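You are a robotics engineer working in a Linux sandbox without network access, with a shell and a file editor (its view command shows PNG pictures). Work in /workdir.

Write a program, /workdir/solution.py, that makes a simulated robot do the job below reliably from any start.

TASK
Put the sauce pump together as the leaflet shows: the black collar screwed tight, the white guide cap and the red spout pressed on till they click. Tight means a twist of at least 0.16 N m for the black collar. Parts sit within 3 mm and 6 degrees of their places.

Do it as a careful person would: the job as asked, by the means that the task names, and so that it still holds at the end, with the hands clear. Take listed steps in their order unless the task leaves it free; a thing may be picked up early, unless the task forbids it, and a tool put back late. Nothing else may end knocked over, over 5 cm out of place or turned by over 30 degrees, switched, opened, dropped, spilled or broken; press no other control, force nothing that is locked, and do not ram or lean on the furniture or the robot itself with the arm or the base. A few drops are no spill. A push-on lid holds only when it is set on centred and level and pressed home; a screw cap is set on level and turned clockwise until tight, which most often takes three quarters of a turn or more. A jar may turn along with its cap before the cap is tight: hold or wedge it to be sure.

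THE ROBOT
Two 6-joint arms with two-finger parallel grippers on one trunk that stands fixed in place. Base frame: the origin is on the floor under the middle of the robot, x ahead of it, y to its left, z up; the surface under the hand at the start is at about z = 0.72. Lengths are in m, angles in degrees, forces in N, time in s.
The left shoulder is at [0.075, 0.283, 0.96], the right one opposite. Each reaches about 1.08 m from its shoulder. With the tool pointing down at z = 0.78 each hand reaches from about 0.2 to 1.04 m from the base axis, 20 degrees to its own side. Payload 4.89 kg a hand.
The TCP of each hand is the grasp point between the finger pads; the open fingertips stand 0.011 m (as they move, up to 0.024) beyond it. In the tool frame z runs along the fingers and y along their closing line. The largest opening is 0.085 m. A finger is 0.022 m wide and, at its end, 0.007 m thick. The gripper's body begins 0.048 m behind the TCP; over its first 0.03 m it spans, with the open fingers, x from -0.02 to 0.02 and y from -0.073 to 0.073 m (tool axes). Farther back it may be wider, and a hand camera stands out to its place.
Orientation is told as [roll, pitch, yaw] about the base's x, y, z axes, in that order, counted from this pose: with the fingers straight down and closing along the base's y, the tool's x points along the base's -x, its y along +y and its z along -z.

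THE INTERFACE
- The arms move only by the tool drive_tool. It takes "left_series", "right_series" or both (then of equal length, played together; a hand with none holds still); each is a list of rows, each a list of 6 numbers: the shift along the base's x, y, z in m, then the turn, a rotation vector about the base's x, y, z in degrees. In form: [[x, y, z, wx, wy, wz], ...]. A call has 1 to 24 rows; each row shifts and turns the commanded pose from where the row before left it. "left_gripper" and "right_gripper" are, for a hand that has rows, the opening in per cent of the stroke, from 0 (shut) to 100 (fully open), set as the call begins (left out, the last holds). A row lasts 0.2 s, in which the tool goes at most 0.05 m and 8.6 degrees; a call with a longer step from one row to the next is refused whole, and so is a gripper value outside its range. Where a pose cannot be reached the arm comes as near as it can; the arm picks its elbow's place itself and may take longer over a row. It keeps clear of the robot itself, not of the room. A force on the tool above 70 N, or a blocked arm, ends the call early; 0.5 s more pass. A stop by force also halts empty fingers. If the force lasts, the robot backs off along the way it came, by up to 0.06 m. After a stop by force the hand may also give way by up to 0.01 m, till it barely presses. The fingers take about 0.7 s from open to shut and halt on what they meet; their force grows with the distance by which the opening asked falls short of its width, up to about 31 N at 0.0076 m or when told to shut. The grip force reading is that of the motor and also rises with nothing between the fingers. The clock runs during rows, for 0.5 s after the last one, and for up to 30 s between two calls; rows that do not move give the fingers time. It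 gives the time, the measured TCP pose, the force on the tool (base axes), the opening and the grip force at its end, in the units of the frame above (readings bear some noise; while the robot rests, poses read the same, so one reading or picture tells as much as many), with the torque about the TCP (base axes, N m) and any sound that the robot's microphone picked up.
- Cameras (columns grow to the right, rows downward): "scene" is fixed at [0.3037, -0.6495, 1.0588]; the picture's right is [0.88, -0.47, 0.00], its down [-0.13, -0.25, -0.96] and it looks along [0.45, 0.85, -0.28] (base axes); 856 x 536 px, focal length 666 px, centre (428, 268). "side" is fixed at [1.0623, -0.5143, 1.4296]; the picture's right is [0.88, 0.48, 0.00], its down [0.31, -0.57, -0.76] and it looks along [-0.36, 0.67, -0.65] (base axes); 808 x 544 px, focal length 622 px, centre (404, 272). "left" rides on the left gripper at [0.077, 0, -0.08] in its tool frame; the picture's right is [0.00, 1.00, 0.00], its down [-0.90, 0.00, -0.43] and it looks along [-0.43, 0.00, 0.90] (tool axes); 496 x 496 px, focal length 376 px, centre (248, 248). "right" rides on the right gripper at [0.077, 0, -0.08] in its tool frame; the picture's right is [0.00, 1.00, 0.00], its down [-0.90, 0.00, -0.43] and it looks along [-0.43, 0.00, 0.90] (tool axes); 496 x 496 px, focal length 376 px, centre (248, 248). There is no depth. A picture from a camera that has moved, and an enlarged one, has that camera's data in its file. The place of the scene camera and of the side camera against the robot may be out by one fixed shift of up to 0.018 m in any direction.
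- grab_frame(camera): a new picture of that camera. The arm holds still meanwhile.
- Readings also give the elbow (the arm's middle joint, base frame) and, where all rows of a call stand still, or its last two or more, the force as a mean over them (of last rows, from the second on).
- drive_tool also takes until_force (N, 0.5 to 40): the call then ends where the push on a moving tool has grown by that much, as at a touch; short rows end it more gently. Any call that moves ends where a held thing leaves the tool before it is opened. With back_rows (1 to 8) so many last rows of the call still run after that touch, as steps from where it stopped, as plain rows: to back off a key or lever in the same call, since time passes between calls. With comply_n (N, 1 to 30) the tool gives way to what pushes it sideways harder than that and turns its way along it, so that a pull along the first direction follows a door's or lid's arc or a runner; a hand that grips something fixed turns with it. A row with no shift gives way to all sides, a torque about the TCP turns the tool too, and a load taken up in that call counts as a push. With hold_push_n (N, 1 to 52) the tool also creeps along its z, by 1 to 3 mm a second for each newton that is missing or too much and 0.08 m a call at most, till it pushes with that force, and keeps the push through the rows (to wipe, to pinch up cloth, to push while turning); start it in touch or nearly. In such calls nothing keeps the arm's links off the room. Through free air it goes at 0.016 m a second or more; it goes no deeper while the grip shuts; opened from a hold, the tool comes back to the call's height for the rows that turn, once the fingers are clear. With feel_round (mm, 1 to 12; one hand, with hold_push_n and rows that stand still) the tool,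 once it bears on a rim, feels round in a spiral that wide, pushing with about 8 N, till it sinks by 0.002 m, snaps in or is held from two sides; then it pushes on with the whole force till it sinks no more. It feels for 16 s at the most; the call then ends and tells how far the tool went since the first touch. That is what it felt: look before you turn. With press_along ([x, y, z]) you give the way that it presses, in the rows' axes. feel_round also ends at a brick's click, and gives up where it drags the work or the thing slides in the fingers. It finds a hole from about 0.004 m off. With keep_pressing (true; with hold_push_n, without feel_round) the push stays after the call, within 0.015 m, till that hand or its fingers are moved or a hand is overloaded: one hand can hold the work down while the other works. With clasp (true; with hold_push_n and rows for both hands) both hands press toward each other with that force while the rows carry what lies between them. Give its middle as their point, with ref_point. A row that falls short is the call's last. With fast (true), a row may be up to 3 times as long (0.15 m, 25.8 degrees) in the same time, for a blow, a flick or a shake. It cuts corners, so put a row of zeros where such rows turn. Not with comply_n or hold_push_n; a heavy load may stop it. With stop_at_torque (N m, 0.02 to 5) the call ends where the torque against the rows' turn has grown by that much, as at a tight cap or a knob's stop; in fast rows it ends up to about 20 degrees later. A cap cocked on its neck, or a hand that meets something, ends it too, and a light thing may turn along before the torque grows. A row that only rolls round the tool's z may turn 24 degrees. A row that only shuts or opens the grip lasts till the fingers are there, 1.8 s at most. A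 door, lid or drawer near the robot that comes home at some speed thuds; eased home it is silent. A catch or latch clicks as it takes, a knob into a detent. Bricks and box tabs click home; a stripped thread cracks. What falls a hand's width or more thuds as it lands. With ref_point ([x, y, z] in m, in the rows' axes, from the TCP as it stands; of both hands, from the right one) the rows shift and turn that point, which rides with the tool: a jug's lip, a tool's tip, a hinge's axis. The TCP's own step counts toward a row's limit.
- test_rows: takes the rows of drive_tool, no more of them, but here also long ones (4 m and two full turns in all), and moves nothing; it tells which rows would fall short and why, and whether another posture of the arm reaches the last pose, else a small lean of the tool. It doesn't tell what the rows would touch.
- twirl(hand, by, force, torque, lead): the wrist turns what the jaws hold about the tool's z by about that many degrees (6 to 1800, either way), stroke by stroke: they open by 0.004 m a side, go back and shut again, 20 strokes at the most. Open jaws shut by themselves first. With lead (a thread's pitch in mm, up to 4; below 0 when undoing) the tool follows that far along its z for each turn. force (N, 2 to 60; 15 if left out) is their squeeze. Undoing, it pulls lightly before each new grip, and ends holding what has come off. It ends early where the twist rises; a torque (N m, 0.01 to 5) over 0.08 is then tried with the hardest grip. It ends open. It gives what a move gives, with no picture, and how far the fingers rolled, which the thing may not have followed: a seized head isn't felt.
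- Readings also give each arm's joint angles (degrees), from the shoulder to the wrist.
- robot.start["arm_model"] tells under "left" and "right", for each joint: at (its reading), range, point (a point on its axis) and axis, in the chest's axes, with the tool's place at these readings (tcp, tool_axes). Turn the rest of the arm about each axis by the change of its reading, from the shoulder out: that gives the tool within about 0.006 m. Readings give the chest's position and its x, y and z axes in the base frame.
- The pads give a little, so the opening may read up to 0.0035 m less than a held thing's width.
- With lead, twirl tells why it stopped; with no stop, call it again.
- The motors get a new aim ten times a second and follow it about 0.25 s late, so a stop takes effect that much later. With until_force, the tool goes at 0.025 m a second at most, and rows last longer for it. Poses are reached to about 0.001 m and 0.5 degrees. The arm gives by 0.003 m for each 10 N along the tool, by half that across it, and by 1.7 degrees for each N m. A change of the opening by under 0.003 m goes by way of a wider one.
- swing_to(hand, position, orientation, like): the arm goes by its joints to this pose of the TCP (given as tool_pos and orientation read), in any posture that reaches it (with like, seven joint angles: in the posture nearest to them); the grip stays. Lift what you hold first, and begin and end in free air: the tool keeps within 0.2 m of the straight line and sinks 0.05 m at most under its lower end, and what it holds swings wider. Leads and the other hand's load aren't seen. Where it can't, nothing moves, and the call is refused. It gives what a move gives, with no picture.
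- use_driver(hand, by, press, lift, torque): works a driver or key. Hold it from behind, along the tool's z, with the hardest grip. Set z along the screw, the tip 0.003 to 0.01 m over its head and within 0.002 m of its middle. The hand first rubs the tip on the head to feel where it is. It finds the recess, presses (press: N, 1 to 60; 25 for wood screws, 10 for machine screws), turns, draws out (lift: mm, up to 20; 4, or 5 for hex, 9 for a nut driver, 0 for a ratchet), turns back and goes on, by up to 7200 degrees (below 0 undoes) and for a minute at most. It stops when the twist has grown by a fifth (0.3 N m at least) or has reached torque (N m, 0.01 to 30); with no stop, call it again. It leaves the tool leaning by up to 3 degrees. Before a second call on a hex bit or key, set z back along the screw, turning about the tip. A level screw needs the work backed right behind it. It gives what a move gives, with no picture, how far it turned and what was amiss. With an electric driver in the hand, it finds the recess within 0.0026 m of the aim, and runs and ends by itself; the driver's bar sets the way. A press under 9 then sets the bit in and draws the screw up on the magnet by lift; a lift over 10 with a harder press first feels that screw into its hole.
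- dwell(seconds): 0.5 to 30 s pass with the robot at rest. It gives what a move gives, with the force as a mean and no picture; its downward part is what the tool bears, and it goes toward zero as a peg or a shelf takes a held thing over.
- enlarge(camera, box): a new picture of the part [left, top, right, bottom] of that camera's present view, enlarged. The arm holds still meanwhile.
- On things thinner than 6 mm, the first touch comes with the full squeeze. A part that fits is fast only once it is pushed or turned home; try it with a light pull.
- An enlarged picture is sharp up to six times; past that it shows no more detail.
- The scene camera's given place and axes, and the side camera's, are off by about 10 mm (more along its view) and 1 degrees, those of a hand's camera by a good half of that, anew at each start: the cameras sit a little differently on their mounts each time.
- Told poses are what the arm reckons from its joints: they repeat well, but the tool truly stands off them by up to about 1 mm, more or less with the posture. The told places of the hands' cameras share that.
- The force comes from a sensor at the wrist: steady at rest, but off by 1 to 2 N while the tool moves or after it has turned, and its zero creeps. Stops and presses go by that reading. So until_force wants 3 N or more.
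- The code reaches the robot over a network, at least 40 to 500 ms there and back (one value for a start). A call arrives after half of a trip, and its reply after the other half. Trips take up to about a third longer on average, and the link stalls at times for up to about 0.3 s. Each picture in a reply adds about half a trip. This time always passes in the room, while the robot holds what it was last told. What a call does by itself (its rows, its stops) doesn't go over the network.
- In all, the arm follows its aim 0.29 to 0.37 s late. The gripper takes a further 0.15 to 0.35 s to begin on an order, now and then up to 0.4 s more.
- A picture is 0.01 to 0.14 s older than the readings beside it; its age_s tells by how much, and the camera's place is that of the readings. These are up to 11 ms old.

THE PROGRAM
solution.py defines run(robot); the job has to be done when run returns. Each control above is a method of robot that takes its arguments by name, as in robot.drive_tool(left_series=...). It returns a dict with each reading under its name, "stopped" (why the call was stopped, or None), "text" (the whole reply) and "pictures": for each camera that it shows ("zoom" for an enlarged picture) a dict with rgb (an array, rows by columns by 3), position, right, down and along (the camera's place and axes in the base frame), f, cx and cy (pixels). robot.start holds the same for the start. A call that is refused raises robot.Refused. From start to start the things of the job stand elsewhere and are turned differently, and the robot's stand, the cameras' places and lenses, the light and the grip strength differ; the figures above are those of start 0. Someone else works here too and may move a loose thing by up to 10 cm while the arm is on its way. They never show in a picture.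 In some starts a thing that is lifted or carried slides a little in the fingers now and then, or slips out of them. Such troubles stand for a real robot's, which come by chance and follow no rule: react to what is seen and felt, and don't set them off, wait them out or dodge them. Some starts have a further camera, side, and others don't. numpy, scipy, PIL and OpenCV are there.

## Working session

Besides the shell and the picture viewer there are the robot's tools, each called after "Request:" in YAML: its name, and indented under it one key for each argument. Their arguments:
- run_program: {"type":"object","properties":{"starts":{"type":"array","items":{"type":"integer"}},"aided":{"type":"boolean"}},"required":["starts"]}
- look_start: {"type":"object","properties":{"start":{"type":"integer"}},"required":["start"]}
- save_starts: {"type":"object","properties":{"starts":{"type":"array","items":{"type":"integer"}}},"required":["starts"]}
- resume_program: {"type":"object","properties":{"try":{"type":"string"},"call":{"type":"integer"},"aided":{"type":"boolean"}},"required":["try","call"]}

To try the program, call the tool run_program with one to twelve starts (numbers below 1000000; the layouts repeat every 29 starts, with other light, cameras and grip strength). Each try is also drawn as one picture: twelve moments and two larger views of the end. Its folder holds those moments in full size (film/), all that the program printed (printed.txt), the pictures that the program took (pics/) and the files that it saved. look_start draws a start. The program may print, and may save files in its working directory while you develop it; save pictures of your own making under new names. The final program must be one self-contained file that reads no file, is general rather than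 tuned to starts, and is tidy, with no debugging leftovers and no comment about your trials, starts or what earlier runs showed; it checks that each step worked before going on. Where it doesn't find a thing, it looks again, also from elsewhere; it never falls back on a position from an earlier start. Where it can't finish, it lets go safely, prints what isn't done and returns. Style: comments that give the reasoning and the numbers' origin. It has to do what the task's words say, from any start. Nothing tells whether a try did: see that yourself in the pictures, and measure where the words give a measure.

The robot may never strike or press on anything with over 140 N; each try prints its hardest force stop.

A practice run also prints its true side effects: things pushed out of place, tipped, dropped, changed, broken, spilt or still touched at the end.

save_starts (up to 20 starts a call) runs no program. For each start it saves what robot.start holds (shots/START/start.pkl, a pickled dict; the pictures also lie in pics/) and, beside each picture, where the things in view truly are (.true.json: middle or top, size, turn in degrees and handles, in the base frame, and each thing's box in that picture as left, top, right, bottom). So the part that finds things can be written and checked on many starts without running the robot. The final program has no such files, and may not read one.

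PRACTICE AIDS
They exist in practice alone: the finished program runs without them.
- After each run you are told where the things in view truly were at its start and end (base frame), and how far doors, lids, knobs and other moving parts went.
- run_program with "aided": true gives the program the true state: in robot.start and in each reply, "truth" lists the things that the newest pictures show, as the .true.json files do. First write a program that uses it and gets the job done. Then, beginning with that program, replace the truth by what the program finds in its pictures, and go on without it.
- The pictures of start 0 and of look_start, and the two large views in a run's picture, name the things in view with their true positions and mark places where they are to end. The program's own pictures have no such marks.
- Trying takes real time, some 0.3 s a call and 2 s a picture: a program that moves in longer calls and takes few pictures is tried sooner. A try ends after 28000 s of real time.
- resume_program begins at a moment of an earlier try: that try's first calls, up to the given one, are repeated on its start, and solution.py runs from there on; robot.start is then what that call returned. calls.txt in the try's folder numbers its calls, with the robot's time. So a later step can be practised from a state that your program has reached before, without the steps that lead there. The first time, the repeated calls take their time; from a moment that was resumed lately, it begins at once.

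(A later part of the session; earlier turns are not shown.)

```bash
cd /workdir; cat src/d_parts.py src/e_arm.py
```

```text
# ---------------------------------------------------------------- the things
# All sizes were measured on enlarged pictures. A thing's origin is the middle of its foot, z is up
# as it is fitted, and x points from the pot's axis to the cup's seat and along the spout.

def washer(radius, height, hole, chamfer, depth):
    return Shape([Tube(radius, 0, height - depth, hole), Tube(radius, 0, height, chamfer)],
                 [(radius, height), (chamfer, height), (hole, height - depth), (radius, 0), (chamfer, 0)],
                 rods=[(UP * 0, UP * height, radius)])


def board(half_x, half_y, pegs):
    """A green board with pegs, (x, y, radius, bore, height) each."""
    return Shape([Box((-half_x, -half_y, 0), (half_x, half_y, 0.008))]
                 + [Tube(radius, 0, height, bore, frame(origin=(x, y, 0))) for x, y, radius, bore, height in pegs],
                 [(r, height, (x, y)) for x, y, radius, bore, height in pegs for r in (radius, bore) if r],
                 rectangle(-half_x, half_x, -half_y, half_y, 0.008))


def leaflet():
    """A sheet that leans back on a stand; its origin is the middle of its front edge."""
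    return Shape([Box((-0.2105, 0, -0.003), (0.2105, 0.305, 0), LEAFLET_SLOPE),
                  Box((-0.2105, 0.01, 0), (0.2105, 0.193, 0.002)), Box((-0.2105, 0.15, 0), (0.2105, 0.18, 0.24))],
                 lines=[apply(LEAFLET_SLOPE, line) for line in rectangle(-0.2105, 0.2105, 0.001, 0.305, 0)])


LEAFLET_SLOPE = frame(turn([1, 0, 0], 60))
TABLE = 0.72        # from the robot's description
PLATE = 0.008       # the thickness of the boards and of the pot's foot plate
SEAT = 0.1095       # how far the cup's seat lies from the pot's axis
SHAPES = {
    "leaflet": leaflet(),
    "parts board": board(0.1095, 0.1497, [(0.0656, -0.1065, 0.009, 0.006, 0.0123), (0, 0.1054, 0.0172, 0.0132, 0.018),
                                          (-0.065, 0.1053, 0.0083, 0, 0.028)]),
    "lid board": board(0.0997, 0.1497, [(0.0447, 0.0808, 0.0207, 0.0168, 0.0327)]),
    "pot": Shape([Box((-0.06, s * 0.057, 0), (0.06, s * 0.06, 0.105)) for s in (-1, 1)]
                 + [Box((s * 0.057, -0.06, 0), (s * 0.06, 0.06, 0.105)) for s in (-1, 1)]
                 + [Box((-0.068, -0.072, 0), (0.148, 0.072, 0.008)), Box((-0.066, -0.07, 0), (0.146, 0.07, 0.0095)),
                    Tube(0.031, 0, 0.017, 0.0275, frame(origin=(SEAT, 0, 0)))],
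                 [(0.031, 0.017, (SEAT, 0)), (0.0275, 0.017, (SEAT, 0))],
                 rectangle(-0.06, 0.06, -0.06, 0.06, 0.105) + rectangle(-0.057, 0.057, -0.057, 0.057, 0.105)
                 + rectangle(-0.068, 0.148, -0.072, 0.072, 0.008)
                 + [((x, y, 0.01), (x, y, 0.105)) for x in (-0.06, 0.06) for y in (-0.06, 0.06)]),
    "lid": Shape([Box((-0.062, -0.062, 0.0086), (0.062, 0.062, 0.0106)),
                  Box((-0.056, -0.056, 0), (0.056, 0.056, 0.009)),
                  Tube(0.021, 0.01, 0.0267, 0.0166), Tube(0.021, 0.01, 0.029, 0.0178)],
                 [(0.021, 0.029), (0.0178, 0.029), (0.0166, 0.0267), (0.021, 0.0106)],
                 rectangle(-0.062, 0.062, -0.062, 0.062, 0.0106), [(UP * 0.0106, UP * 0.029, 0.021)]),
    "barrel": Shape([Tube(0.016, 0.0045, 0.125, 0.0129), Tube(0.016, 0.0045, 0.126, 0.0136), Tube(0.012, 0, 0.006),
                     Tube(0.0205, 0.102, 0.105, 0.015)],
                    [(0.016, 0.126), (0.0136, 0.126), (0.0129, 0.125), (0.0205, 0.105), (0.0205, 0.102),
                     (0.016, 0.0045), (0.016, 0.105)],
                    rods=[(UP * 0.0045, UP * 0.102, 0.016), (UP * 0.105, UP * 0.126, 0.016)]),
    "collar": Shape([Tube(0.0262, 0, 0.017, 0.0165), Tube(0.0262, 0, 0.018, 0.0175)],
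                    [(0.0261, 0.018), (0.0175, 0.018), (0.0165, 0.017), (0.0264, 0.0005), (0.0175, 0)],
                    rods=[(UP * 0, UP * 0.018, 0.0264)]),
    "ball": Ball(0.008),
    "spring": Shape([Tube(0.0117, 0.0015, 0.0817, 0.0097), Tube(0.0108, 0, 0.002, 0.0106),
                     Tube(0.0108, 0.08, 0.0835, 0.0106)],
                    [(0.0117, 0.0014), (0.0117, 0.0819), (0.0096, 0.0815)],
                    rods=[(UP * 0.0014, UP * 0.0819, 0.0116)]),
    "piston": Shape([Tube(0.0125, 0.002, 0.014), Tube(0.005, 0, 0.0705), Tube(0.0033, 0, 0.082)],
                    [(0.0125, 0.014), (0.0125, 0.002), (0.005, 0.014), (0.005, 0.0705), (0.0023, 0.083)],
                    rods=[(UP * 0.002, UP * 0.014, 0.0125), (UP * 0.014, UP * 0.0705, 0.005),
                          (UP * 0.0705, UP * 0.082, 0.0033)]),
    "cap": washer(0.0195, 0.013, 0.0054, 0.007, 0.0016),
    "ring": washer(0.012, 0.014, 0.0055, 0.0065, 0.001),
    "cup": Shape([Tube(0.0255, 0.0015, 0.03, 0.0224), Tube(0.024, 0, 0.003)],
                 [(0.02543, 0.03), (0.02234, 0.03), (0.0254, 0.0015), (0.0224, 0.003)],
                 rods=[(UP * 0.0015, UP * 0.03, 0.0255)]),
    "spout": Shape([Tube(0.019, 0, 0.0224), Tube(0.015, 0, 0.0266),
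                    Box((0.02, -0.0035, 0.012), (0.112, 0.0035, 0.0185)),
                    Tube(0.004, 0, 0.015, at=frame(origin=(0.112, 0, 0)))],
                   [(0.019, 0.0224), (0.019, 0), (0.015, 0.0266)],
                   rods=[(UP * 0, UP * 0.0224, 0.0189),
                         (np.array([0.02, 0, 0.0155]), np.array([0.108, 0, 0.0147]), 0.0048)]),
}
# What shows of the ball and of the spring when one looks down the barrel, and what share of it has
# to: midway between what the bore gives with the part and without.
SUNK = {"ball": (Shape([Tube(0.001, 0, 0.016)], [(0.008, 0.008)]), 0.5),
        "spring": (Shape([Tube(0.001, 0, 0.083)], [(radius, 0.082) for radius in (0.0119, 0.0108, 0.0098)]), 0.24)}
# The drum smoker with its handle and chimney, and 3 cm to spare, from the table's near right corner.
SMOKER = Shape([Tube(radius, 0, height, at=frame(origin=(-0.14, 1.35, 0)))
                for radius, height in ((0.33, 0.92), (0.27, 1.02))])
PLATES = [SHAPES[name] for name in ("parts board", "lid board", "pot")]


class Step(NamedTuple):
    """How a part is held and where it goes. Heights are those of its foot over the pot's."""
    width: float        # between the fingers
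    grips: tuple        # heights on the part at which to grip it; only the first serves for fitting it
    period: int         # degrees after which it looks the same again, 0 if it is round
    lean: int           # how far the hand may lean against its axis while fitting it
    mate: str           # what it has to line up with
    entry: float        # where it first meets the pump
    home: float         # where it belongs
    drop: float = 0     # how far it has to fall there, because the fingers cannot follow it into the barrel
    across: float = 0   # how far from the pot's axis it belongs


ROD_TIP = 0.2       # the piston's length over the top of the spring
# In the leaflet's order. The heights follow from the sizes of the parts as they stack up.
STEPS = {
    "lid": Step(0.042, (0.0226,), 90, 45, "pot", 0.105, 0.0964),
    "barrel": Step(0.032, (0.117, 0.07, 0.05), 0, 15, "lid", 0.1254, 0.0235),
    "collar": Step(0.053, (0.0095,), 0, 0, "barrel", 0.1495, 0.115),
    "ball": Step(0.016, (0.008,), 0, 30, "barrel", 0.1495, 0.03, drop=0.119),
    "spring": Step(0.0235, (0.065, 0.04), 0, 15, "barrel", 0.1495, 0.0315, drop=0.071),
    "piston": Step(0.010, (0.062, 0.035), 0, 15, "barrel", 0.1495, 0.1167),
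    "cap": Step(0.039, (0.0075,), 0, 15, "barrel", ROD_TIP, 0.142),
    "ring": Step(0.024, (0.0075,), 0, 15, "cap", ROD_TIP, 0.155),
    "cup": Step(0.051, (0.021,), 0, 45, "pot", 0.017, 0.01, across=SEAT),
    "spout": Step(0.038, (0.012, 0.003), 360, 15, "cap", ROD_TIP, 0.1875),
}
# How else a part can come to rest, as follows from its shape: by how many degrees it is tipped, and
# toward which of its sides. The spring and the ring are the same either way up.
TIPPED = {"barrel": [(87.4, 0)], "collar": [(90, 0), (180, 0)], "spring": [(90, 0)], "piston": [(90, 0), (97.6, 0)],
          "cap": [(90, 0), (180, 0)], "ring": [(90, 0)], "cup": [(90, 0), (180, 0)],
          "spout": [(90, 82), (90, -82), (176, 0)]}
TWO_SIDED = ("collar", "cap", "cup", "spout")
CLICKING = ("cap", "spout")
THREAD_START, THREAD_PITCH = 0.1236, 3      # the collar's height when it is set on, and mm to the turn
THREAD_TURN = 1030                          # degrees from there until it is tight
TIGHT = 0.25                                # N m: half as much again as the 0.16 asked for


def resting(name, axes):
    """The pose of a part with these axes that rests on the level z = 0, with the middle of its axis over the origin."""
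    middle = axes @ (SHAPES[name].middle * UP)
    return frame(axes, (-middle[0], -middle[1], -(SHAPES[name].corners @ axes[2]).min()))


def rests(name):
    """The poses in which a part can rest, upright first."""
    return [resting(name, turn([0, 1, 0], tilt) @ turn(UP, -side)) for tilt, side in [(0, 0)] + TIPPED.get(name, [])]


# ---------------------------------------------------------------- one arm

class Trouble(Exception):
    """Something did not go as it should; the step is begun again after a new look."""


class NoWay(Trouble):
    """An arm cannot get to a pose; nothing has moved."""


class Unseen(Trouble):
    """A picture does not show a thing where it should be."""


def fingertip(opening):
    """How far the fingertips stand beyond the TCP: they swing on 57.5 mm links, from 11 mm to 24 mm."""
    return np.sqrt(0.0575 ** 2 - (opening / 2 - 0.0057) ** 2) - 0.0327


def fingers(opening):
    """The fingers as they stand in the hand camera's way: (shape, pose in the tool frame) each."""
    w, tip = opening / 2, fingertip(opening)
    finger = Shape([Box((-x, w + y0, tip - z0), (x, w + y1, tip - z1))
                    for x, y0, y1, z0, z1 in ((0.0095, 0.002, 0.006, 0.0015, 0.04), (0.008, 0.005, 0.013, 0.012, 0.04),
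                                              (0.012, 0.003, 0.032, 0.035, 0.08))])
    return [(finger, frame(turn(UP, angle))) for angle in (0, 180)]


def hand_balls(opening, closing=None):
    """The hand as balls (x, y, z, radius) in the tool frame, with what it sweeps in closing.

    The sizes are those of the robot's description, and of pictures of the hand where that gives none."""
    closing = opening if closing is None else closing
    w, tip = opening / 2, fingertip(closing)
    half = [(x, y, tip - back, 0) for x in (-0.011, -0.004, 0.004, 0.011)
            for y in (closing / 2 + 0.002, w + 0.007) for back in (0, 0.006, 0.013, 0.022, 0.034)]
    half += [(x, w + 0.002, tip, 0) for x in (-0.011, 0, 0.011)]
    for s in (-1, 1):
        half += [(s * 0.003, w + 0.008, tip - 0.018, 0.005), (s * 0.002, w + 0.009, tip - 0.03, 0.007),
                 (s * 0.01, w + 0.008, tip - 0.045, 0.008), (s * 0.004, w + 0.024, tip - 0.051, 0.01),
                 (s * 0.006, 0.051 + 0.2 * w, -0.07, 0.014)]
    half += [(x, y, z, 0.006) for x in (-0.0135, 0, 0.0135)         # the link that the finger swings on
             for y, z in np.linspace((closing / 2 + 0.0075, tip - 0.0445), (0.0132, -0.0772), 5)[:3]]
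    half += [(0, 0.015, -0.068, 0.02), (0, 0.035, -0.08, 0.02), (0, 0.052 + 0.2 * w, -0.084, 0.012)]
    half += [(-0.044, 0.009, back, 0.02) for back in (-0.094, -0.114)]      # a box opposite the camera
    body = [(0, 0, -0.115, 0.043), (0, 0, -0.15, 0.045), (0, 0, -0.19, 0.05), (0, 0, -0.24, 0.06),
            (0.05, 0, -0.115, 0.025), (0.08, 0, -0.09, 0.027)]
    return np.vstack([half, np.multiply(half, (1, -1, 1, 1)), body])


def hand_solids(opening, tool):
    """The same hand as solids, with room for its fingers to open a little."""
    w, tip = opening / 2, fingertip(opening)
    return ([Box((-0.011, s * w, tip), (0.011, s * (w + 0.012), tip - 0.04), tool) for s in (-1, 1)]
            + [Box((-0.018, -w - 0.038, tip - 0.037), (0.018, w + 0.038, -0.1), tool),
               Box((-0.021, -0.073, -0.048), (0.021, 0.073, -0.1), tool),
               Box((-0.065, -0.03, -0.062), (0.108, 0.03, -0.14), tool), Tube(0.06, -0.26, -0.075, at=tool)])


def placed(poses, balls):
    """Balls given in the tool frame, at each of these tool poses."""
    centres = balls[:, :3] @ np.swapaxes(poses[..., :3, :3], -1, -2) + poses[..., None, :3, 3]
    return np.concatenate([centres, np.broadcast_to(balls[:, 3:], centres.shape[:-1] + (1,))], -1)


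def between(a, b, share):
    return stepped(a, difference(a, b) * share)


def straight(a, b, step=0.045):
    """Poses from a (left out) to b, a row apart: at most this step and 8 degrees (a row may have 0.05 and 8.6)."""
    row = difference(a, b)
    count = int(np.ceil(max(np.linalg.norm(row[:3]) / step, np.linalg.norm(row[3:]) / 8, 0.1)))
    return [between(a, b, share) for share in np.arange(1, count + 1) / count]


def through(stations, step=0.045):
    return [pose for a, b in zip(stations, stations[1:]) for pose in straight(a, b, step)]


class Arm:
    def __init__(self, robot, hand):
        self.robot, self.hand = robot, hand
        self.kinematics = Kinematics(robot.start, hand)
        self.mount, self.mount_share = MOUNT, 0.0
        self.told = []          # how far from MOUNT each picture has told the camera to be
        self.load = None        # the name of the part in the fingers
        self.held = None        # and its pose in the tool frame
        self.heard = ""         # the sounds since this was last cleared
        self.note(robot.start)
        self.aim = self.pose    # the commanded pose

    def note(self, reply):
        def read(key):
            return np.array(reply[f"{self.hand}_{key}"])

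        axes = Rotation.from_euler("xyz", read("orientation"), degrees=True).as_matrix() @ TOOL_DOWN
        self.pose = frame(axes, read("tool_pos"))
        self.joints = read("joint angles")[Kinematics.JOINTS]
        self.opening, self.force, self.torque = float(read("opening")), read("ft_force"), read("torque")
        self.heard += str(reply.get("heard") or "")
        return reply

    def call(self, control, **arguments):
        try:
            return self.note(getattr(self.robot, control)(**arguments))
        except self.robot.Refused as refusal:
            self.aim = self.pose
            raise Trouble(f"{control} was refused: {refusal}") from refusal

    def follow(self, poses, opening=None, **options):
        """Goes through poses a row apart. Tells whether a stop came that was asked for; others are trouble."""
        if opening is not None:
            options[f"{self.hand}_gripper"] = float(np.clip(opening / 0.085, 0, 1) * 100)
        for first in range(0, len(poses), 24):
            way = [self.aim] + poses[first:first + 24]
            options[f"{self.hand}_series"] = [difference(a, b).tolist() for a, b in zip(way, way[1:])]
            stopped = self.call("drive_tool", **options)["stopped"]
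            # Rows count from the commanded pose, about which the joints stick and slip by half a
            # millimetre. Taking over only a fifth of each miss keeps that scatter out of the next move.
            miss = difference(way[-1], self.pose)
            lost = stopped or np.linalg.norm(miss[:3]) > 0.002 or np.linalg.norm(miss[3:]) > 0.5
            self.aim = self.pose if lost else between(way[-1], self.pose, 0.2)
            if self.load and (self.opening < STEPS[self.load].width - 0.005 or "left the tool" in str(stopped)):
                name, self.load = self.load, None
                raise Trouble(f"the {name} slipped out of the fingers")
            if stopped and "as was asked" in stopped:
                return True
            if stopped:
                raise Trouble(f"the {self.hand} hand stopped: {stopped}")
        return False

    def move(self, goal, step=0.045, **options):
        return self.follow(straight(self.aim, goal, step), **options)

    def lift(self, way, step=0.015):
        self.move(shifted(self.aim, UP * way), step)

    def touch(self, goal, force=5, step=0.005, opening=None):
        """Goes slowly to the goal, and tells whether it met something on the way."""
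        return self.move(goal, step, until_force=force, opening=opening)

    def open_to(self, opening):
        self.follow([self.aim], opening)

    def release(self, opening):
        self.load = None
        self.open_to(opening)

    def twirl(self, degrees):
        """Screws the held collar; tells how far the fingers rolled and whether it got tight. It ends open."""
        self.load = None
        reply = self.call("twirl", hand=self.hand, by=degrees, force=25, torque=TIGHT, lead=THREAD_PITCH)
        self.aim = self.pose
        return abs(reply.get("fingers rolled", 0)), "torque asked for" in (reply["stopped"] or "")

    def preview(self, tool):
        """The camera as it would stand with the tool at this pose."""
        load = [(SHAPES[self.load], self.held)] if self.load else []
        return Camera(tool, self.mount, fingers(self.opening) + load)

    def view(self, picture, blockers):
        # A picture's own place is taken when the arm has settled, so it is better than the last reading.
        self.told.append(difference(MOUNT, inverse(self.pose) @ told_pose(picture)))
        return View(picture, self.mount, blockers, stepped(MOUNT, np.median(self.told, 0)))

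    def look(self, around=None, margin=0.012):
        """A view of the hand's camera: all of it, or enlarged around some points."""
        blockers = fingers(self.opening)
        if around is None:
            blockers += [(SHAPES[self.load], self.held)] if self.load else []
            return self.view(self.robot.grab_frame(camera=self.hand)["pictures"][self.hand], blockers)
        p = apply(inverse(self.pose @ self.mount), around)
        depth = np.maximum(p[:, 2:], 0.03)
        uv = np.clip(PICTURE / 2 + FOCAL * p[:, :2] / depth, 0, PICTURE)
        # An enlarged picture is sharp down to a sixth of the whole.
        side = int(np.clip(np.ptp(uv, axis=0).max() + 2 * FOCAL * margin / depth.mean(), PICTURE / 6 + 1, PICTURE))
        left, top = (int(x) for x in np.clip((uv.max(0) + uv.min(0) - side) / 2, 0, PICTURE - side))
        reply = self.robot.enlarge(camera=self.hand, box=[left, top, left + side, top + side])
        return self.view(reply["pictures"]["zoom"], blockers)

    def calibrate(self):
        """Finds the camera's true place on the hand from the wide open fingers; keeps the surest result."""
        half = PICTURE // 2
        replies = [self.robot.enlarge(camera=self.hand, box=[left, half, left + half, PICTURE]) for left in (0, half)]
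        mount, share = measure_mount([self.view(reply["pictures"]["zoom"], ()) for reply in replies])
        if share > self.mount_share:
            self.mount, self.mount_share = mount, share

    def facing(self, position, lean=0, roll=0):
        """The tool pose at this position that leans away from the shoulder, with the camera rolled from that side."""
        outward = turn(UP, bearing(np.array(position) - self.kinematics.base))
        return frame(outward @ turn([0, 1, 0], -lean) @ turn(UP, roll) @ TOOL_DOWN, position)

    def joint_points(self, joints):
        """Where the shoulder, the elbow and the wrist's joints are (n by 5 by 3)."""
        moved = self.kinematics.link_poses(joints)[:, 1:]
        return np.einsum("njab,jb->nja", moved[..., :3, :3], self.kinematics.points[1:]) + moved[..., :3, 3]

    def balls(self, poses, joints, hand):
        """The hand's balls at these tool poses, with more for the wrist and the forearm."""
        p = self.joint_points(joints)
        centres = np.stack([p[:, 2], p[:, 3], 0.25 * p[:, 1] + 0.75 * p[:, 2], 0.5 * p[:, 1] + 0.5 * p[:, 2]], 1)
        return np.concatenate([placed(poses, hand), np.dstack([centres, np.full(centres.shape[:2], 0.065)])], 1)

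    def body(self, pose):
        """The arm and its load with the tool at this pose, for the other arm to keep clear of: (shape, pose) each."""
        p = self.joint_points(self.kinematics.solve(pose))[0]
        links = [Tube(0.08, -0.03, np.linalg.norm(b - a) + 0.03, at=frame(align(UP, b - a), a))
                 for a, b in zip(p, p[1:])]
        load = [(SHAPES[self.load], pose @ self.held)] if self.load else []
        return [(Shape(links + hand_solids(self.opening, pose)), np.eye(4))] + load
```

```bash
cd /workdir; cat src/f_plan.py src/g_scene.py
```

```text
# ---------------------------------------------------------------- planning

TRUNK = (Shape([Box((-0.3, -0.3, 0), (0.17, 0.3, 1.05))]), np.eye(4))
OVER_PARTS = TABLE + 0.15       # the tallest loose part, the barrel on a board, reaches 0.134
ROOM = 0.015                    # how far the arm keeps from things in passing
HOVER = 0.06                    # how far back from a part the hand stands to look at it
TURNS = np.arange(0, 360, 15)


def clearance(balls, things):
    """The least gap between each set of balls (... by n by 4) and the table or the things, (shape, pose) each."""
    centres, radii = balls[..., :3], balls[..., 3]
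    gaps = centres[..., 2] - TABLE - radii
    for shape, pose in things:
        near = np.linalg.norm(centres - apply(pose, shape.middle), axis=-1) - radii < shape.extent + 0.03
        if near.any():
            gaps[near] = np.minimum(gaps[near], shape.distance(apply(inverse(pose), centres[near])) - radii[near])
    return gaps.min(-1)


def gap(shape, pose, other, other_pose):
    """The gap between two things, taken from the corners of each to the other."""
    relative = inverse(pose) @ other_pose
    return min(shape.distance(apply(relative, other.corners)).min(),
               other.distance(apply(inverse(relative), shape.corners)).min())


def as_balls(points):
    return np.c_[points, np.zeros(len(points))]


def load_balls(name, held):
    """A held part as balls in the tool frame."""
    shape = SHAPES[name]
    step = max(0.006, shape.extent / 8)
    points = shape.middle + lattice(step, *np.ptp(shape.corners, axis=0) / 2)
    return as_balls(apply(held, np.vstack([points[shape.distance(points) < step / 2], shape.corners])))


def route(arm, goal, things, opening):
    """Poses from where the arm is to the goal: up, across by its joints, and down, clear of the things."""
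    kinematics = arm.kinematics
    hand = hand_balls(max(opening, arm.opening), min(opening, arm.opening))
    if arm.load:
        hand = np.vstack([hand, load_balls(arm.load, arm.held)])

    def lowest(poses):
        balls = placed(poses, hand)
        return (balls[..., 2] - balls[..., 3]).min(-1)

    def gaps_along(stations):
        """The clearance every 12 mm of the way; none at all if the arm cannot go it."""
        poses = np.array(stations[:1] + through(stations, 0.012))
        joints = kinematics.solve(poses)
        if kinematics.margin(joints[1:]).min() < 0 or np.abs(np.diff(joints, axis=0)).max() > 30:
            return np.array([0, -np.inf])
        return clearance(arm.balls(poses, np.nan_to_num(joints), hand), things)

    def raised(pose, level):
        """The end of the roomiest way up to this level: it slants near tall things and at the end of the reach."""
        rise, best = max(0.001, level - lowest(pose)), (np.inf, None)
        for slant, angle in [(0, 0)] + [(slant, angle) for slant in (0.2, 0.5, 1) for angle in range(0, 360, 45)]:
            if best[0] > slant / 5:
                end = shifted(pose, rise * (UP + slant * heading(angle)))
                gaps = gaps_along([pose, end])
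                cost = slant / 5 + np.sum((np.maximum(ROOM - gaps[1:], 0) / ROOM) ** 2)
                if gaps.min() > min(gaps[0] - 0.0015, 0.003) and gaps[-1] > ROOM and cost < best[0]:
                    best = cost, end
        return best[1]

    # A short way may go straight, if it comes no nearer to anything than its ends are.
    gaps = gaps_along([arm.pose, goal])
    if apart(arm.pose, goal) < 0.15 and gaps.min() > min(gaps[0] - 0.002, gaps[-1] - 0.002, ROOM):
        return straight(arm.pose, goal)
    for level in OVER_PARTS + np.arange(0, 0.3, 0.03):
        a, b = raised(arm.pose, level), raised(goal, level)
        if a is not None and b is not None:
            fine = kinematics.forward(np.linspace(*kinematics.solve([a, b]), 200))
            rows = np.array([difference(p, q) for p, q in zip(fine, fine[1:])]).reshape(-1, 2, 3)
            used = np.cumsum((np.linalg.norm(rows, axis=2) / (0.04, 7.2)).max(1))       # in whole rows
            across = [a] + list(fine[1:-1][np.diff(np.floor(used)) > 0]) + [b]
            if lowest(fine).min() > OVER_PARTS - 0.01 and gaps_along(across).min() > ROOM:
                return through([arm.pose] + across + [goal])
    raise NoWay(f"the {arm.hand} arm has no free way")


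def holds(name, tilt):
    """The ways to hold a part that is tipped by so many degrees, best first.

    Each is a cost, whether it serves for fitting, and the part's pose in the tool frame."""
    step, lying, found = STEPS[name], 45 < tilt < 135, []
    flips = (0, 180) if lying else (180 * (tilt > 90),)
    for flip, height, lean in itertools.product(flips, step.grips, (0, -15, 15, -30, 30, -45, 45, -60, 60, -90, 90)):
        # The depth is how far the fingertips reach past the place of the grip; the deeper, the firmer.
        for depth in (0.014, 0.01, 0.0075, 0.0055, 0.004) + (0.0025,) * (abs(lean) >= 30):
            # A leaning hand reaches a low part only with the lower corner of its pads.
            aside = min(0, depth - 0.011) * (abs(lean) < 90) if lying else 1.5 * max(0, 0.0075 - depth)
            contact = frame(turn([0, 1, 0], lean + flip) @ TOOL_DOWN,
                            (np.sign(lean) * aside, 0, fingertip(step.width) - depth))
            fits = height == step.grips[0] and abs(lean) <= step.lean and not flip
            found.append((abs(lean) / 15 + 150 * (0.014 - depth), fits, contact @ frame(origin=-UP * height)))
    return sorted(found, key=lambda hold: hold[0])


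def back_off(tool, way):
    return tool @ frame(origin=(0, 0, -way))


def spun(pose, degrees):
    """The pose turned about its own z by each of these angles."""
    return np.array([pose @ frame(turn(UP, angle)) for angle in degrees])


def rate(arm, tools, shifts, hand, things, reserve=1.0):
    """The cost of each tool pose, infinite if it cannot be had, and its joints.

    shifts (k by 3, or such a set for each pose) lead to other poses on the way there, which have to be
    free too. The reserve is for what may yet turn out differently."""
    poses = np.repeat(tools[:, None], np.shape(shifts)[-2] + 1, 1)
    poses[:, 1:, :3, 3] += shifts
    joints = arm.kinematics.solve(poses).reshape(len(tools), -1, 6)
    margin = arm.kinematics.margin(joints.reshape(-1, 6)).reshape(len(tools), -1).min(1)
    costs, able = np.full(len(tools), np.inf), margin > 3 * reserve
    if able.any():
        balls = arm.balls(poses[able].reshape(-1, 4, 4), joints[able].reshape(-1, 6), hand)
        gaps = clearance(balls, things).reshape(able.sum(), -1)
        # The fingertips may end just over the surface; on the way there, 6 mm all round is ample.
        crowding = 600 * np.maximum(0.006 - gaps[:, 1:].min(1), 0)
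        costs[able] = np.where(gaps.min(1) > 0.0012 * reserve, crowding + np.maximum(20 - margin[able], 0) / 10, np.inf)
    return costs, np.nan_to_num(joints[:, 0])


def grips_well(name, tools, pose, hand):
    """At which tool poses the hand meets nothing on a part that is wider than the place where the pads grip it."""
    width = STEPS[name].width
    pad = as_balls(lattice(0.0022, 0.011, 0, 0.018) + (0, width / 2 + 0.002, fingertip(width) - 0.018))
    return clearance(placed(tools, np.vstack([hand, pad, pad * (1, -1, 1, 1)])), [(SHAPES[name], pose)]) > 0.0008


def approach(tools):
    """The shifts from tool poses back along the fingers, and a little up."""
    shifts = -tools[:, None, :3, 2] * np.array([0.004, 0.015, 0.035, HOVER, 0])[:, None]
    shifts[:, -1] = UP * 0.02
    return shifts


def rate_picks(arm, name, tools, pose, spare, things):
    """Rates tool poses for gripping a part, coming along the fingers with them this much wider than it."""
    hand = hand_balls(STEPS[name].width + spare, STEPS[name].width)
    costs, joints = rate(arm, tools, approach(tools), hand, things)
    if np.isfinite(costs).any():
        costs[~grips_well(name, tools, pose, hand)] = np.inf
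    return costs, joints


def takings(name, held):
    """Where, in the tool frame of the hand that holds a part, the other one can take it so as to stand it up."""
    width, giver, found = STEPS[name].width, frame(origin=2 * UP), []       # anywhere well over the table
    hand, in_the_way = hand_balls(width + 0.016, width), [(Shape(hand_solids(width, giver)), np.eye(4))]
    for cost, _, hold in holds(name, 0):
        stands = clearance(placed(frame(origin=TABLE * UP) @ inverse(hold), hand), ()) > 0.0012
        if cost < 3.6 and stands and len(found) < 6:
            tools = spun(giver @ held, TURNS + (0 if STEPS[name].period else bearing(held[0, :3]))) @ inverse(hold)
            gaps = np.min([clearance(placed(back_off(tools, way), hand), in_the_way) for way in (0, 0.015, 0.035)], 0)
            gaps *= grips_well(name, tools, giver @ held, hand)
            # The two arms may disagree by 2 mm.
            found += [inverse(giver) @ tools[k] for k in np.argsort(-gaps)[:2] if gaps[k] > 0.004]
    return found


def rate_places(arm, name, tools, rise, things, reserve=1.0):
    """Rates tool poses for letting go of a part, coming straight down from this far above."""
    width = STEPS[name].width
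    shifts = np.outer([0.004, 0.02, rise / 2, rise], UP)
    return rate(arm, tools, shifts, hand_balls(width + 0.01, width), things, reserve)


def effort(a, b):
    """The cost of going from one set of joints to another. A cost of 1 is as bad as a lean of 15 degrees."""
    return np.abs(a - b).max(-1) / 240


# ---------------------------------------------------------------- finding things

CELL = 0.004        # half the radius of the smallest part. The chart covers what the arms can reach.
CELLS = np.stack(np.meshgrid(np.arange(0.2, 1.3, CELL), np.arange(-0.55, 0.8, CELL), indexing="ij"), -1)


def coloured(name, *colours):
    return [(colour, solid) for colour, solid in zip(colours, SHAPES[name].solids) if colour]


# Which colour shows where on each thing, in the order of the search: large and gaudy things come
# first, and what has been found is left out of the pictures in which the rest is sought.
COLOURS = {
    "leaflet": [(colour, Box((-0.2105, 0, -0.003), (0.2105, 0.15, 0), LEAFLET_SLOPE))      # its top is seldom in view
                for colour in ("print", "pale")],
    "parts board": coloured("parts board", "green"),
    "lid board": coloured("lid board", "green"),
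    "pot": [("grey", Box((-0.058, -0.058, 0.1), (0.058, 0.058, 0.105))),
            ("dark", Box((0.07, -0.07, 0.004), (0.146, 0.07, 0.008)))],
    "lid": coloured("lid", "grey"),
    "spout": coloured("spout", "red", None, "red"),
    "cup": coloured("cup", "red"),
    "ring": coloured("ring", "yellow"),
    "piston": coloured("piston", "blue", "grey") + coloured("piston", "blue"),
    "barrel": coloured("barrel", "pale"),
    "collar": coloured("collar", "dark"),
    "cap": coloured("cap", "pale"),
    "spring": coloured("spring", "grey"),
    "ball": coloured("ball", "grey"),
}


def paint(chart, points, value):
    """Fills the outline of these points, as seen from above, on a chart of the table."""
    cells = np.round((points[:, :2] - CELLS[0, 0]) / CELL).astype(np.int32)
    cv2.fillConvexPoly(chart, cv2.convexHull(np.ascontiguousarray(cells[:, ::-1])), value)


def height_map(things):
    """A chart of how high the things reach over the table."""
    tops = np.zeros(CELLS.shape[:2], np.float32)
    solids = [apply(pose, solid.corners()) for shape, pose in things for solid in shape.solids]
    for corners in sorted(solids, key=lambda corners: corners[:, 2].max()):
        paint(tops, corners, float(corners[:, 2].max() - TABLE))
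    return tops


def colour_maps(views):
    """For the views of one camera: how much each pixel has of each colour, from 0 to 255."""
    def ramp(x, none, full):
        return np.clip((x - none) / (full - none), 0, 1)

    logs = np.log(np.array([cv2.GaussianBlur(view.rgb, (0, 0), 0.8) for view in views], np.float32) + 8)
    logs[..., ::2] -= logs[..., 1:2]
    # The green of the boards takes out the camera's cast and gain. The limits lie midway between
    # the log ratios of red and of blue to green that the things have under neutral light.
    board_green = np.array([-0.35, 0, -0.16], np.float32)
    greens = logs[(logs[..., 0] < -0.2) & (logs[..., 2] < 0)]
    logs -= np.median(greens, 0) - board_green if len(greens) > 1000 else [0, np.median(logs[..., 1]), 0]
    maps = []
    for red, light, blue in np.moveaxis(logs, -1, 1):
        grey = ramp(np.hypot(red - 0.01, blue + 0.02), 0.2, 0.1)
        lines = cv2.blur(ramp(np.abs(cv2.Laplacian(light, -1)), 0.03, 0.1), (25, 25))
        shares = {"grey": grey,
                  "dark": grey * ramp(light, -0.15, -0.45),
                  "pale": grey * ramp(light, -0.45, -0.15),
                  "print": ramp(lines, 0.02, 0.1) * cv2.blur(grey, (7, 7)),
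                  "red": ramp(red, 0.35, 0.55),
                  "yellow": ramp(-blue, 0.45, 0.6) * ramp(red, 0.5, 0.4),
                  "blue": ramp(blue - red, 0.35, 0.5),
                  "green": ramp(np.hypot(red + 0.35, blue + 0.16), 0.22, 0.12),
                  "wood": ramp(np.hypot(red - 0.16, blue + 0.3), 0.17, 0.1)}
        maps.append({colour: (255 * share).astype(np.uint8) for colour, share in shares.items()})
    return maps


def postures(name, upset, step=10):
    """The ways in which a thing can rest, each with the turns, a step apart, that make it look different."""
    if name not in STEPS:
        return [(frame(turn(UP, angle)), np.arange(0, 180, 5)) for angle in (0, 180)]
    return [(pose, np.arange(0, 360 if abs(pose[2, 2]) < 0.5 else STEPS[name].period or 1, step))
            for pose in rests(name)[:None if upset else 1]]


def freedom_of(name):
    """How far off a first estimate of a loose part may be. It may lean on a board's edge."""
    tilt = 0 if name == "ball" else 9
    return [0.01, 0.01, 0.004, tilt, tilt, 5 if STEPS[name].period else 0]


def template(name, pose):
    """Points in a thing, which should show its colours, and beside it, which should not: (colour, weight, points)."""
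    shape, random, found = SHAPES[name], np.random.default_rng(0), []
    for colour, solid in COLOURS[name]:
        corners = solid.corners()
        cloud = random.uniform(corners.min(0), corners.max(0), (20000, 3))
        inside = apply(pose, cloud[solid.distance(cloud) < 0.001][:3000])
        beside = inside + random.uniform(-1, 1, inside.shape) * [1, 1, 0] * (0.012 + shape.extent / 10)
        zenith = apply(inverse(pose), pose[:3, 3] + 99 * UP)
        beside = beside[~shape.hides(apply(inverse(pose), beside - UP), zenith, 0.003)]
        weight = 1 / len(COLOURS[name])
        # The ball is told from the edge of a larger grey thing only by what is beside it.
        found += [(colour, weight, inside), (colour, -weight * (1.5 if name == "ball" else 1), beside)]
    return found


class Search:
    """Finds things in views from above: their colours suggest places, their edges decide between them."""

    LAYER = 0.006

    def __init__(self, cameras):
        self.views = [view for views in cameras for view in views]
        self.colours = [maps for views in cameras if views for maps in colour_maps(views)]
        self.free = [np.full(view.rgb.shape[:2], 255, np.uint8) for view in self.views]
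        self.known, self.charts = [], {}
        for view, free in zip(self.views, self.free):
            for shape, pose in view.blockers:
                self.cover(view, free, shape, pose, 14)
        # The table is the outline of the largest stretch of wood and boards.
        top = ndimage.binary_opening(self.chart("wood", 0) + self.chart("green", 0) > 45, iterations=2)
        labels = ndimage.label(ndimage.binary_dilation(top, iterations=4))[0] * top
        self.table = np.zeros(top.shape, np.uint8)
        if top.any():
            paint(self.table, CELLS[labels == np.argmax(np.bincount(labels[top]))], 1)
        _, size, angle = cv2.minAreaRect(CELLS[self.table > 0].astype(np.float32))
        self.back = wrap(angle + 90 * (size[0] > size[1]), 180)     # the way from its long front edge to the wall

    @staticmethod
    def cover(view, free, shape, pose, border):
        for solid in shape.solids:
            hull = cv2.convexHull(np.clip(view.project(apply(pose, solid.corners())), -1e4, 1e4).astype(np.int32))
            cv2.fillConvexPoly(free, hull, 0)
            cv2.polylines(free, [hull], True, 0, border)

    def know(self, things):
        """Leaves these things out of the search from now on; only on the boards can others stand."""
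        for shape, pose in things[len(self.known):]:
            if shape not in (SHAPES["parts board"], SHAPES["lid board"]):
                self.charts = {}
                for view, free in zip(self.views, self.free):
                    self.cover(view, free, shape, pose, 4)
        self.known = things

    def share(self, colour, sample):
        """The share of the views that see a colour at some places; sample(view, image) looks those up."""
        seen, free = (sum(sample(view, image).astype(np.float32) for view, image in zip(self.views, images))
                      for images in ([maps[colour] & free for maps, free in zip(self.colours, self.free)], self.free))
        return seen / (free + 80)       # a place that hardly any view sees counts for little

    def chart(self, colour, layer):
        """That share in per cent, for each cell at this height over the table."""
        def from_above(view, image):
            lens = np.array([[view.f, 0, view.centre[0] - 0.5], [0, view.f, view.centre[1] - 0.5], [0, 0, 1]])
            return cv2.warpPerspective(image, lens @ inverse(view.pose)[:3] @ plane, CELLS.shape[1::-1],
                                       flags=cv2.INTER_NEAREST | cv2.WARP_INVERSE_MAP)

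        if (colour, layer) not in self.charts:
            plane = np.array([[0, CELL, CELLS[0, 0, 0]], [CELL, 0, CELLS[0, 0, 1]],
                              [0, 0, TABLE + layer * self.LAYER], [0, 0, 1]])
            self.charts[colour, layer] = (100 * self.share(colour, from_above)).astype(np.int16)
        return self.charts[colour, layer]

    def room(self, leaflet):
        """The wall behind the leaflet and the smoker at the table's left end: a shape and its pose each."""
        points, back = CELLS[self.table > 0], turn(UP, self.back)
        way = max((points @ back[:2, 0]).max(), (apply(leaflet, SHAPES["leaflet"].corners) @ back[:, 0]).max())
        corner = back @ np.r_[(points @ back[:2, :2]).min(0), 0]
        return [(Shape([Box((way, -2, 0), (way + 1, 2, 3))]), frame(back)), (SMOKER, frame(back, corner))]

    def votes(self, patches, pose):
        """For each cell, how well the colours suit a template that is shifted there from this pose."""
        score = np.zeros(CELLS.shape[:2], np.float32)
        for colour, weight, points in patches:
            total, points = np.zeros(score.shape, np.int16), points[:int(70 * abs(weight))]
            for i, j, layer in np.round(apply(pose, points) / [CELL, CELL, self.LAYER]).astype(int):
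                chart = self.chart(colour, layer)[max(i, 0):i if i < 0 else None, max(j, 0):j if j < 0 else None]
                total[max(-i, 0):max(-i, 0) + chart.shape[0], max(-j, 0):max(-j, 0) + chart.shape[1]] += chart
            score += total * np.float32(weight / len(points) / 100)
        return score

    def suggest(self, name, posture, turns, count):
        """The poses in this posture that the colours speak for most, and how much."""
        shape, patches, scores, poses = SHAPES[name], template(name, posture), [], []
        tops = height_map([(thing, pose) for thing, pose in self.known if thing.middle[2] < 0.02])
        for angle in turns:
            turned = frame(turn(UP, angle), UP * 0.004 * (name in STEPS))      # on the table or on a board
            score = self.votes(patches, turned) * self.table * (name in STEPS or tops == 0)
            for _ in range(count if len(turns) == 1 else 2):
                i, j = np.unravel_index(np.argmax(score), score.shape)
                scores.append(float(score[i, j]))
                level = (min(tops[i, j], 0.012) - 0.004) * (name in STEPS)
                poses.append(shifted(turned @ posture, np.r_[CELLS[i, j], TABLE + level]))
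                cv2.circle(score, (int(j), int(i)), int(shape.extent / CELL), 0, -1)
        marks = shape.middle + np.array([UP, [name not in STEPS or STEPS[name].period == 360, 0, 0]]) * shape.extent / 2
        places = np.array([apply(pose, marks).ravel() for pose in poses])
        return [(scores[k], poses[k]) for k in best_apart(scores, places, shape.extent, count)]

    def suits(self, name, pose):
        """From 0 to 1: how well the colours suit a thing at this pose."""
        return sum(weight * self.share(colour, lambda view, image: look_up(image, view.project(points))).mean()
                   for colour, weight, points in template(name, pose))

    def find(self, name, earlier, doubts, upset):
        """The pose that a thing most likely has, or None.

        Each doubt is a place where a close look failed; upset tells whether the thing may have fallen over."""
        shape, fits = SHAPES[name], []
        freedom = freedom_of(name) if name in STEPS else [0.02, 0.02, 0, 0, 0, 5]

        def fit(pose):
            corners = apply(pose, shape.corners)
            worth = [view.sees(corners, self.known).mean() * view.scale(pose[:3, 3]) for view in self.views]
            views = [self.views[k] for k in np.argsort(worth)[-6:] if worth[k]]
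            for found, share in fit_widely(shape, pose, views, freedom, 0.006 + shape.extent / 10, self.known, 2):
                colour = self.suits(name, found)
                doubt = sum(np.linalg.norm(apply(found, shape.middle) - place) < 0.02 for place in doubts)
                if share > 0.28 and colour > 0.12:
                    fits.append((share + colour - 0.2 * doubt, found))

        if earlier is not None:
            fit(earlier)
            # Edges and colours that agree by chance add up to 0.9 for a part, and to 1.2 for a large thing.
            if fits and max(score for score, _ in fits) > (1.0 if name in STEPS else 1.25):
                return max(fits, key=lambda found: found[0])[1]
        count = 10 if name == "ball" else 4 if name in STEPS else 2     # any grey speck may be the ball
        # The leaflet is there to be read, so it faces the table's front more or less.
        ways = [(np.eye(4), self.back - 90 + np.arange(-30, 31, 5))] if name == "leaflet" else postures(name, upset)
        hints = [hint for posture, turns in ways for hint in self.suggest(name, posture, turns, count)]
        for score, pose in hints:
            if name == "ball" or score > max(score for score, _ in hints) - 0.2 - 0.1 * len(doubts):
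                fit(pose)
        if fits and name not in STEPS:      # a large thing may lie farther from its hint than one fit reaches
            fit(max(fits, key=lambda found: found[0])[1])
        return max(fits, key=lambda found: found[0])[1] if fits else None
```

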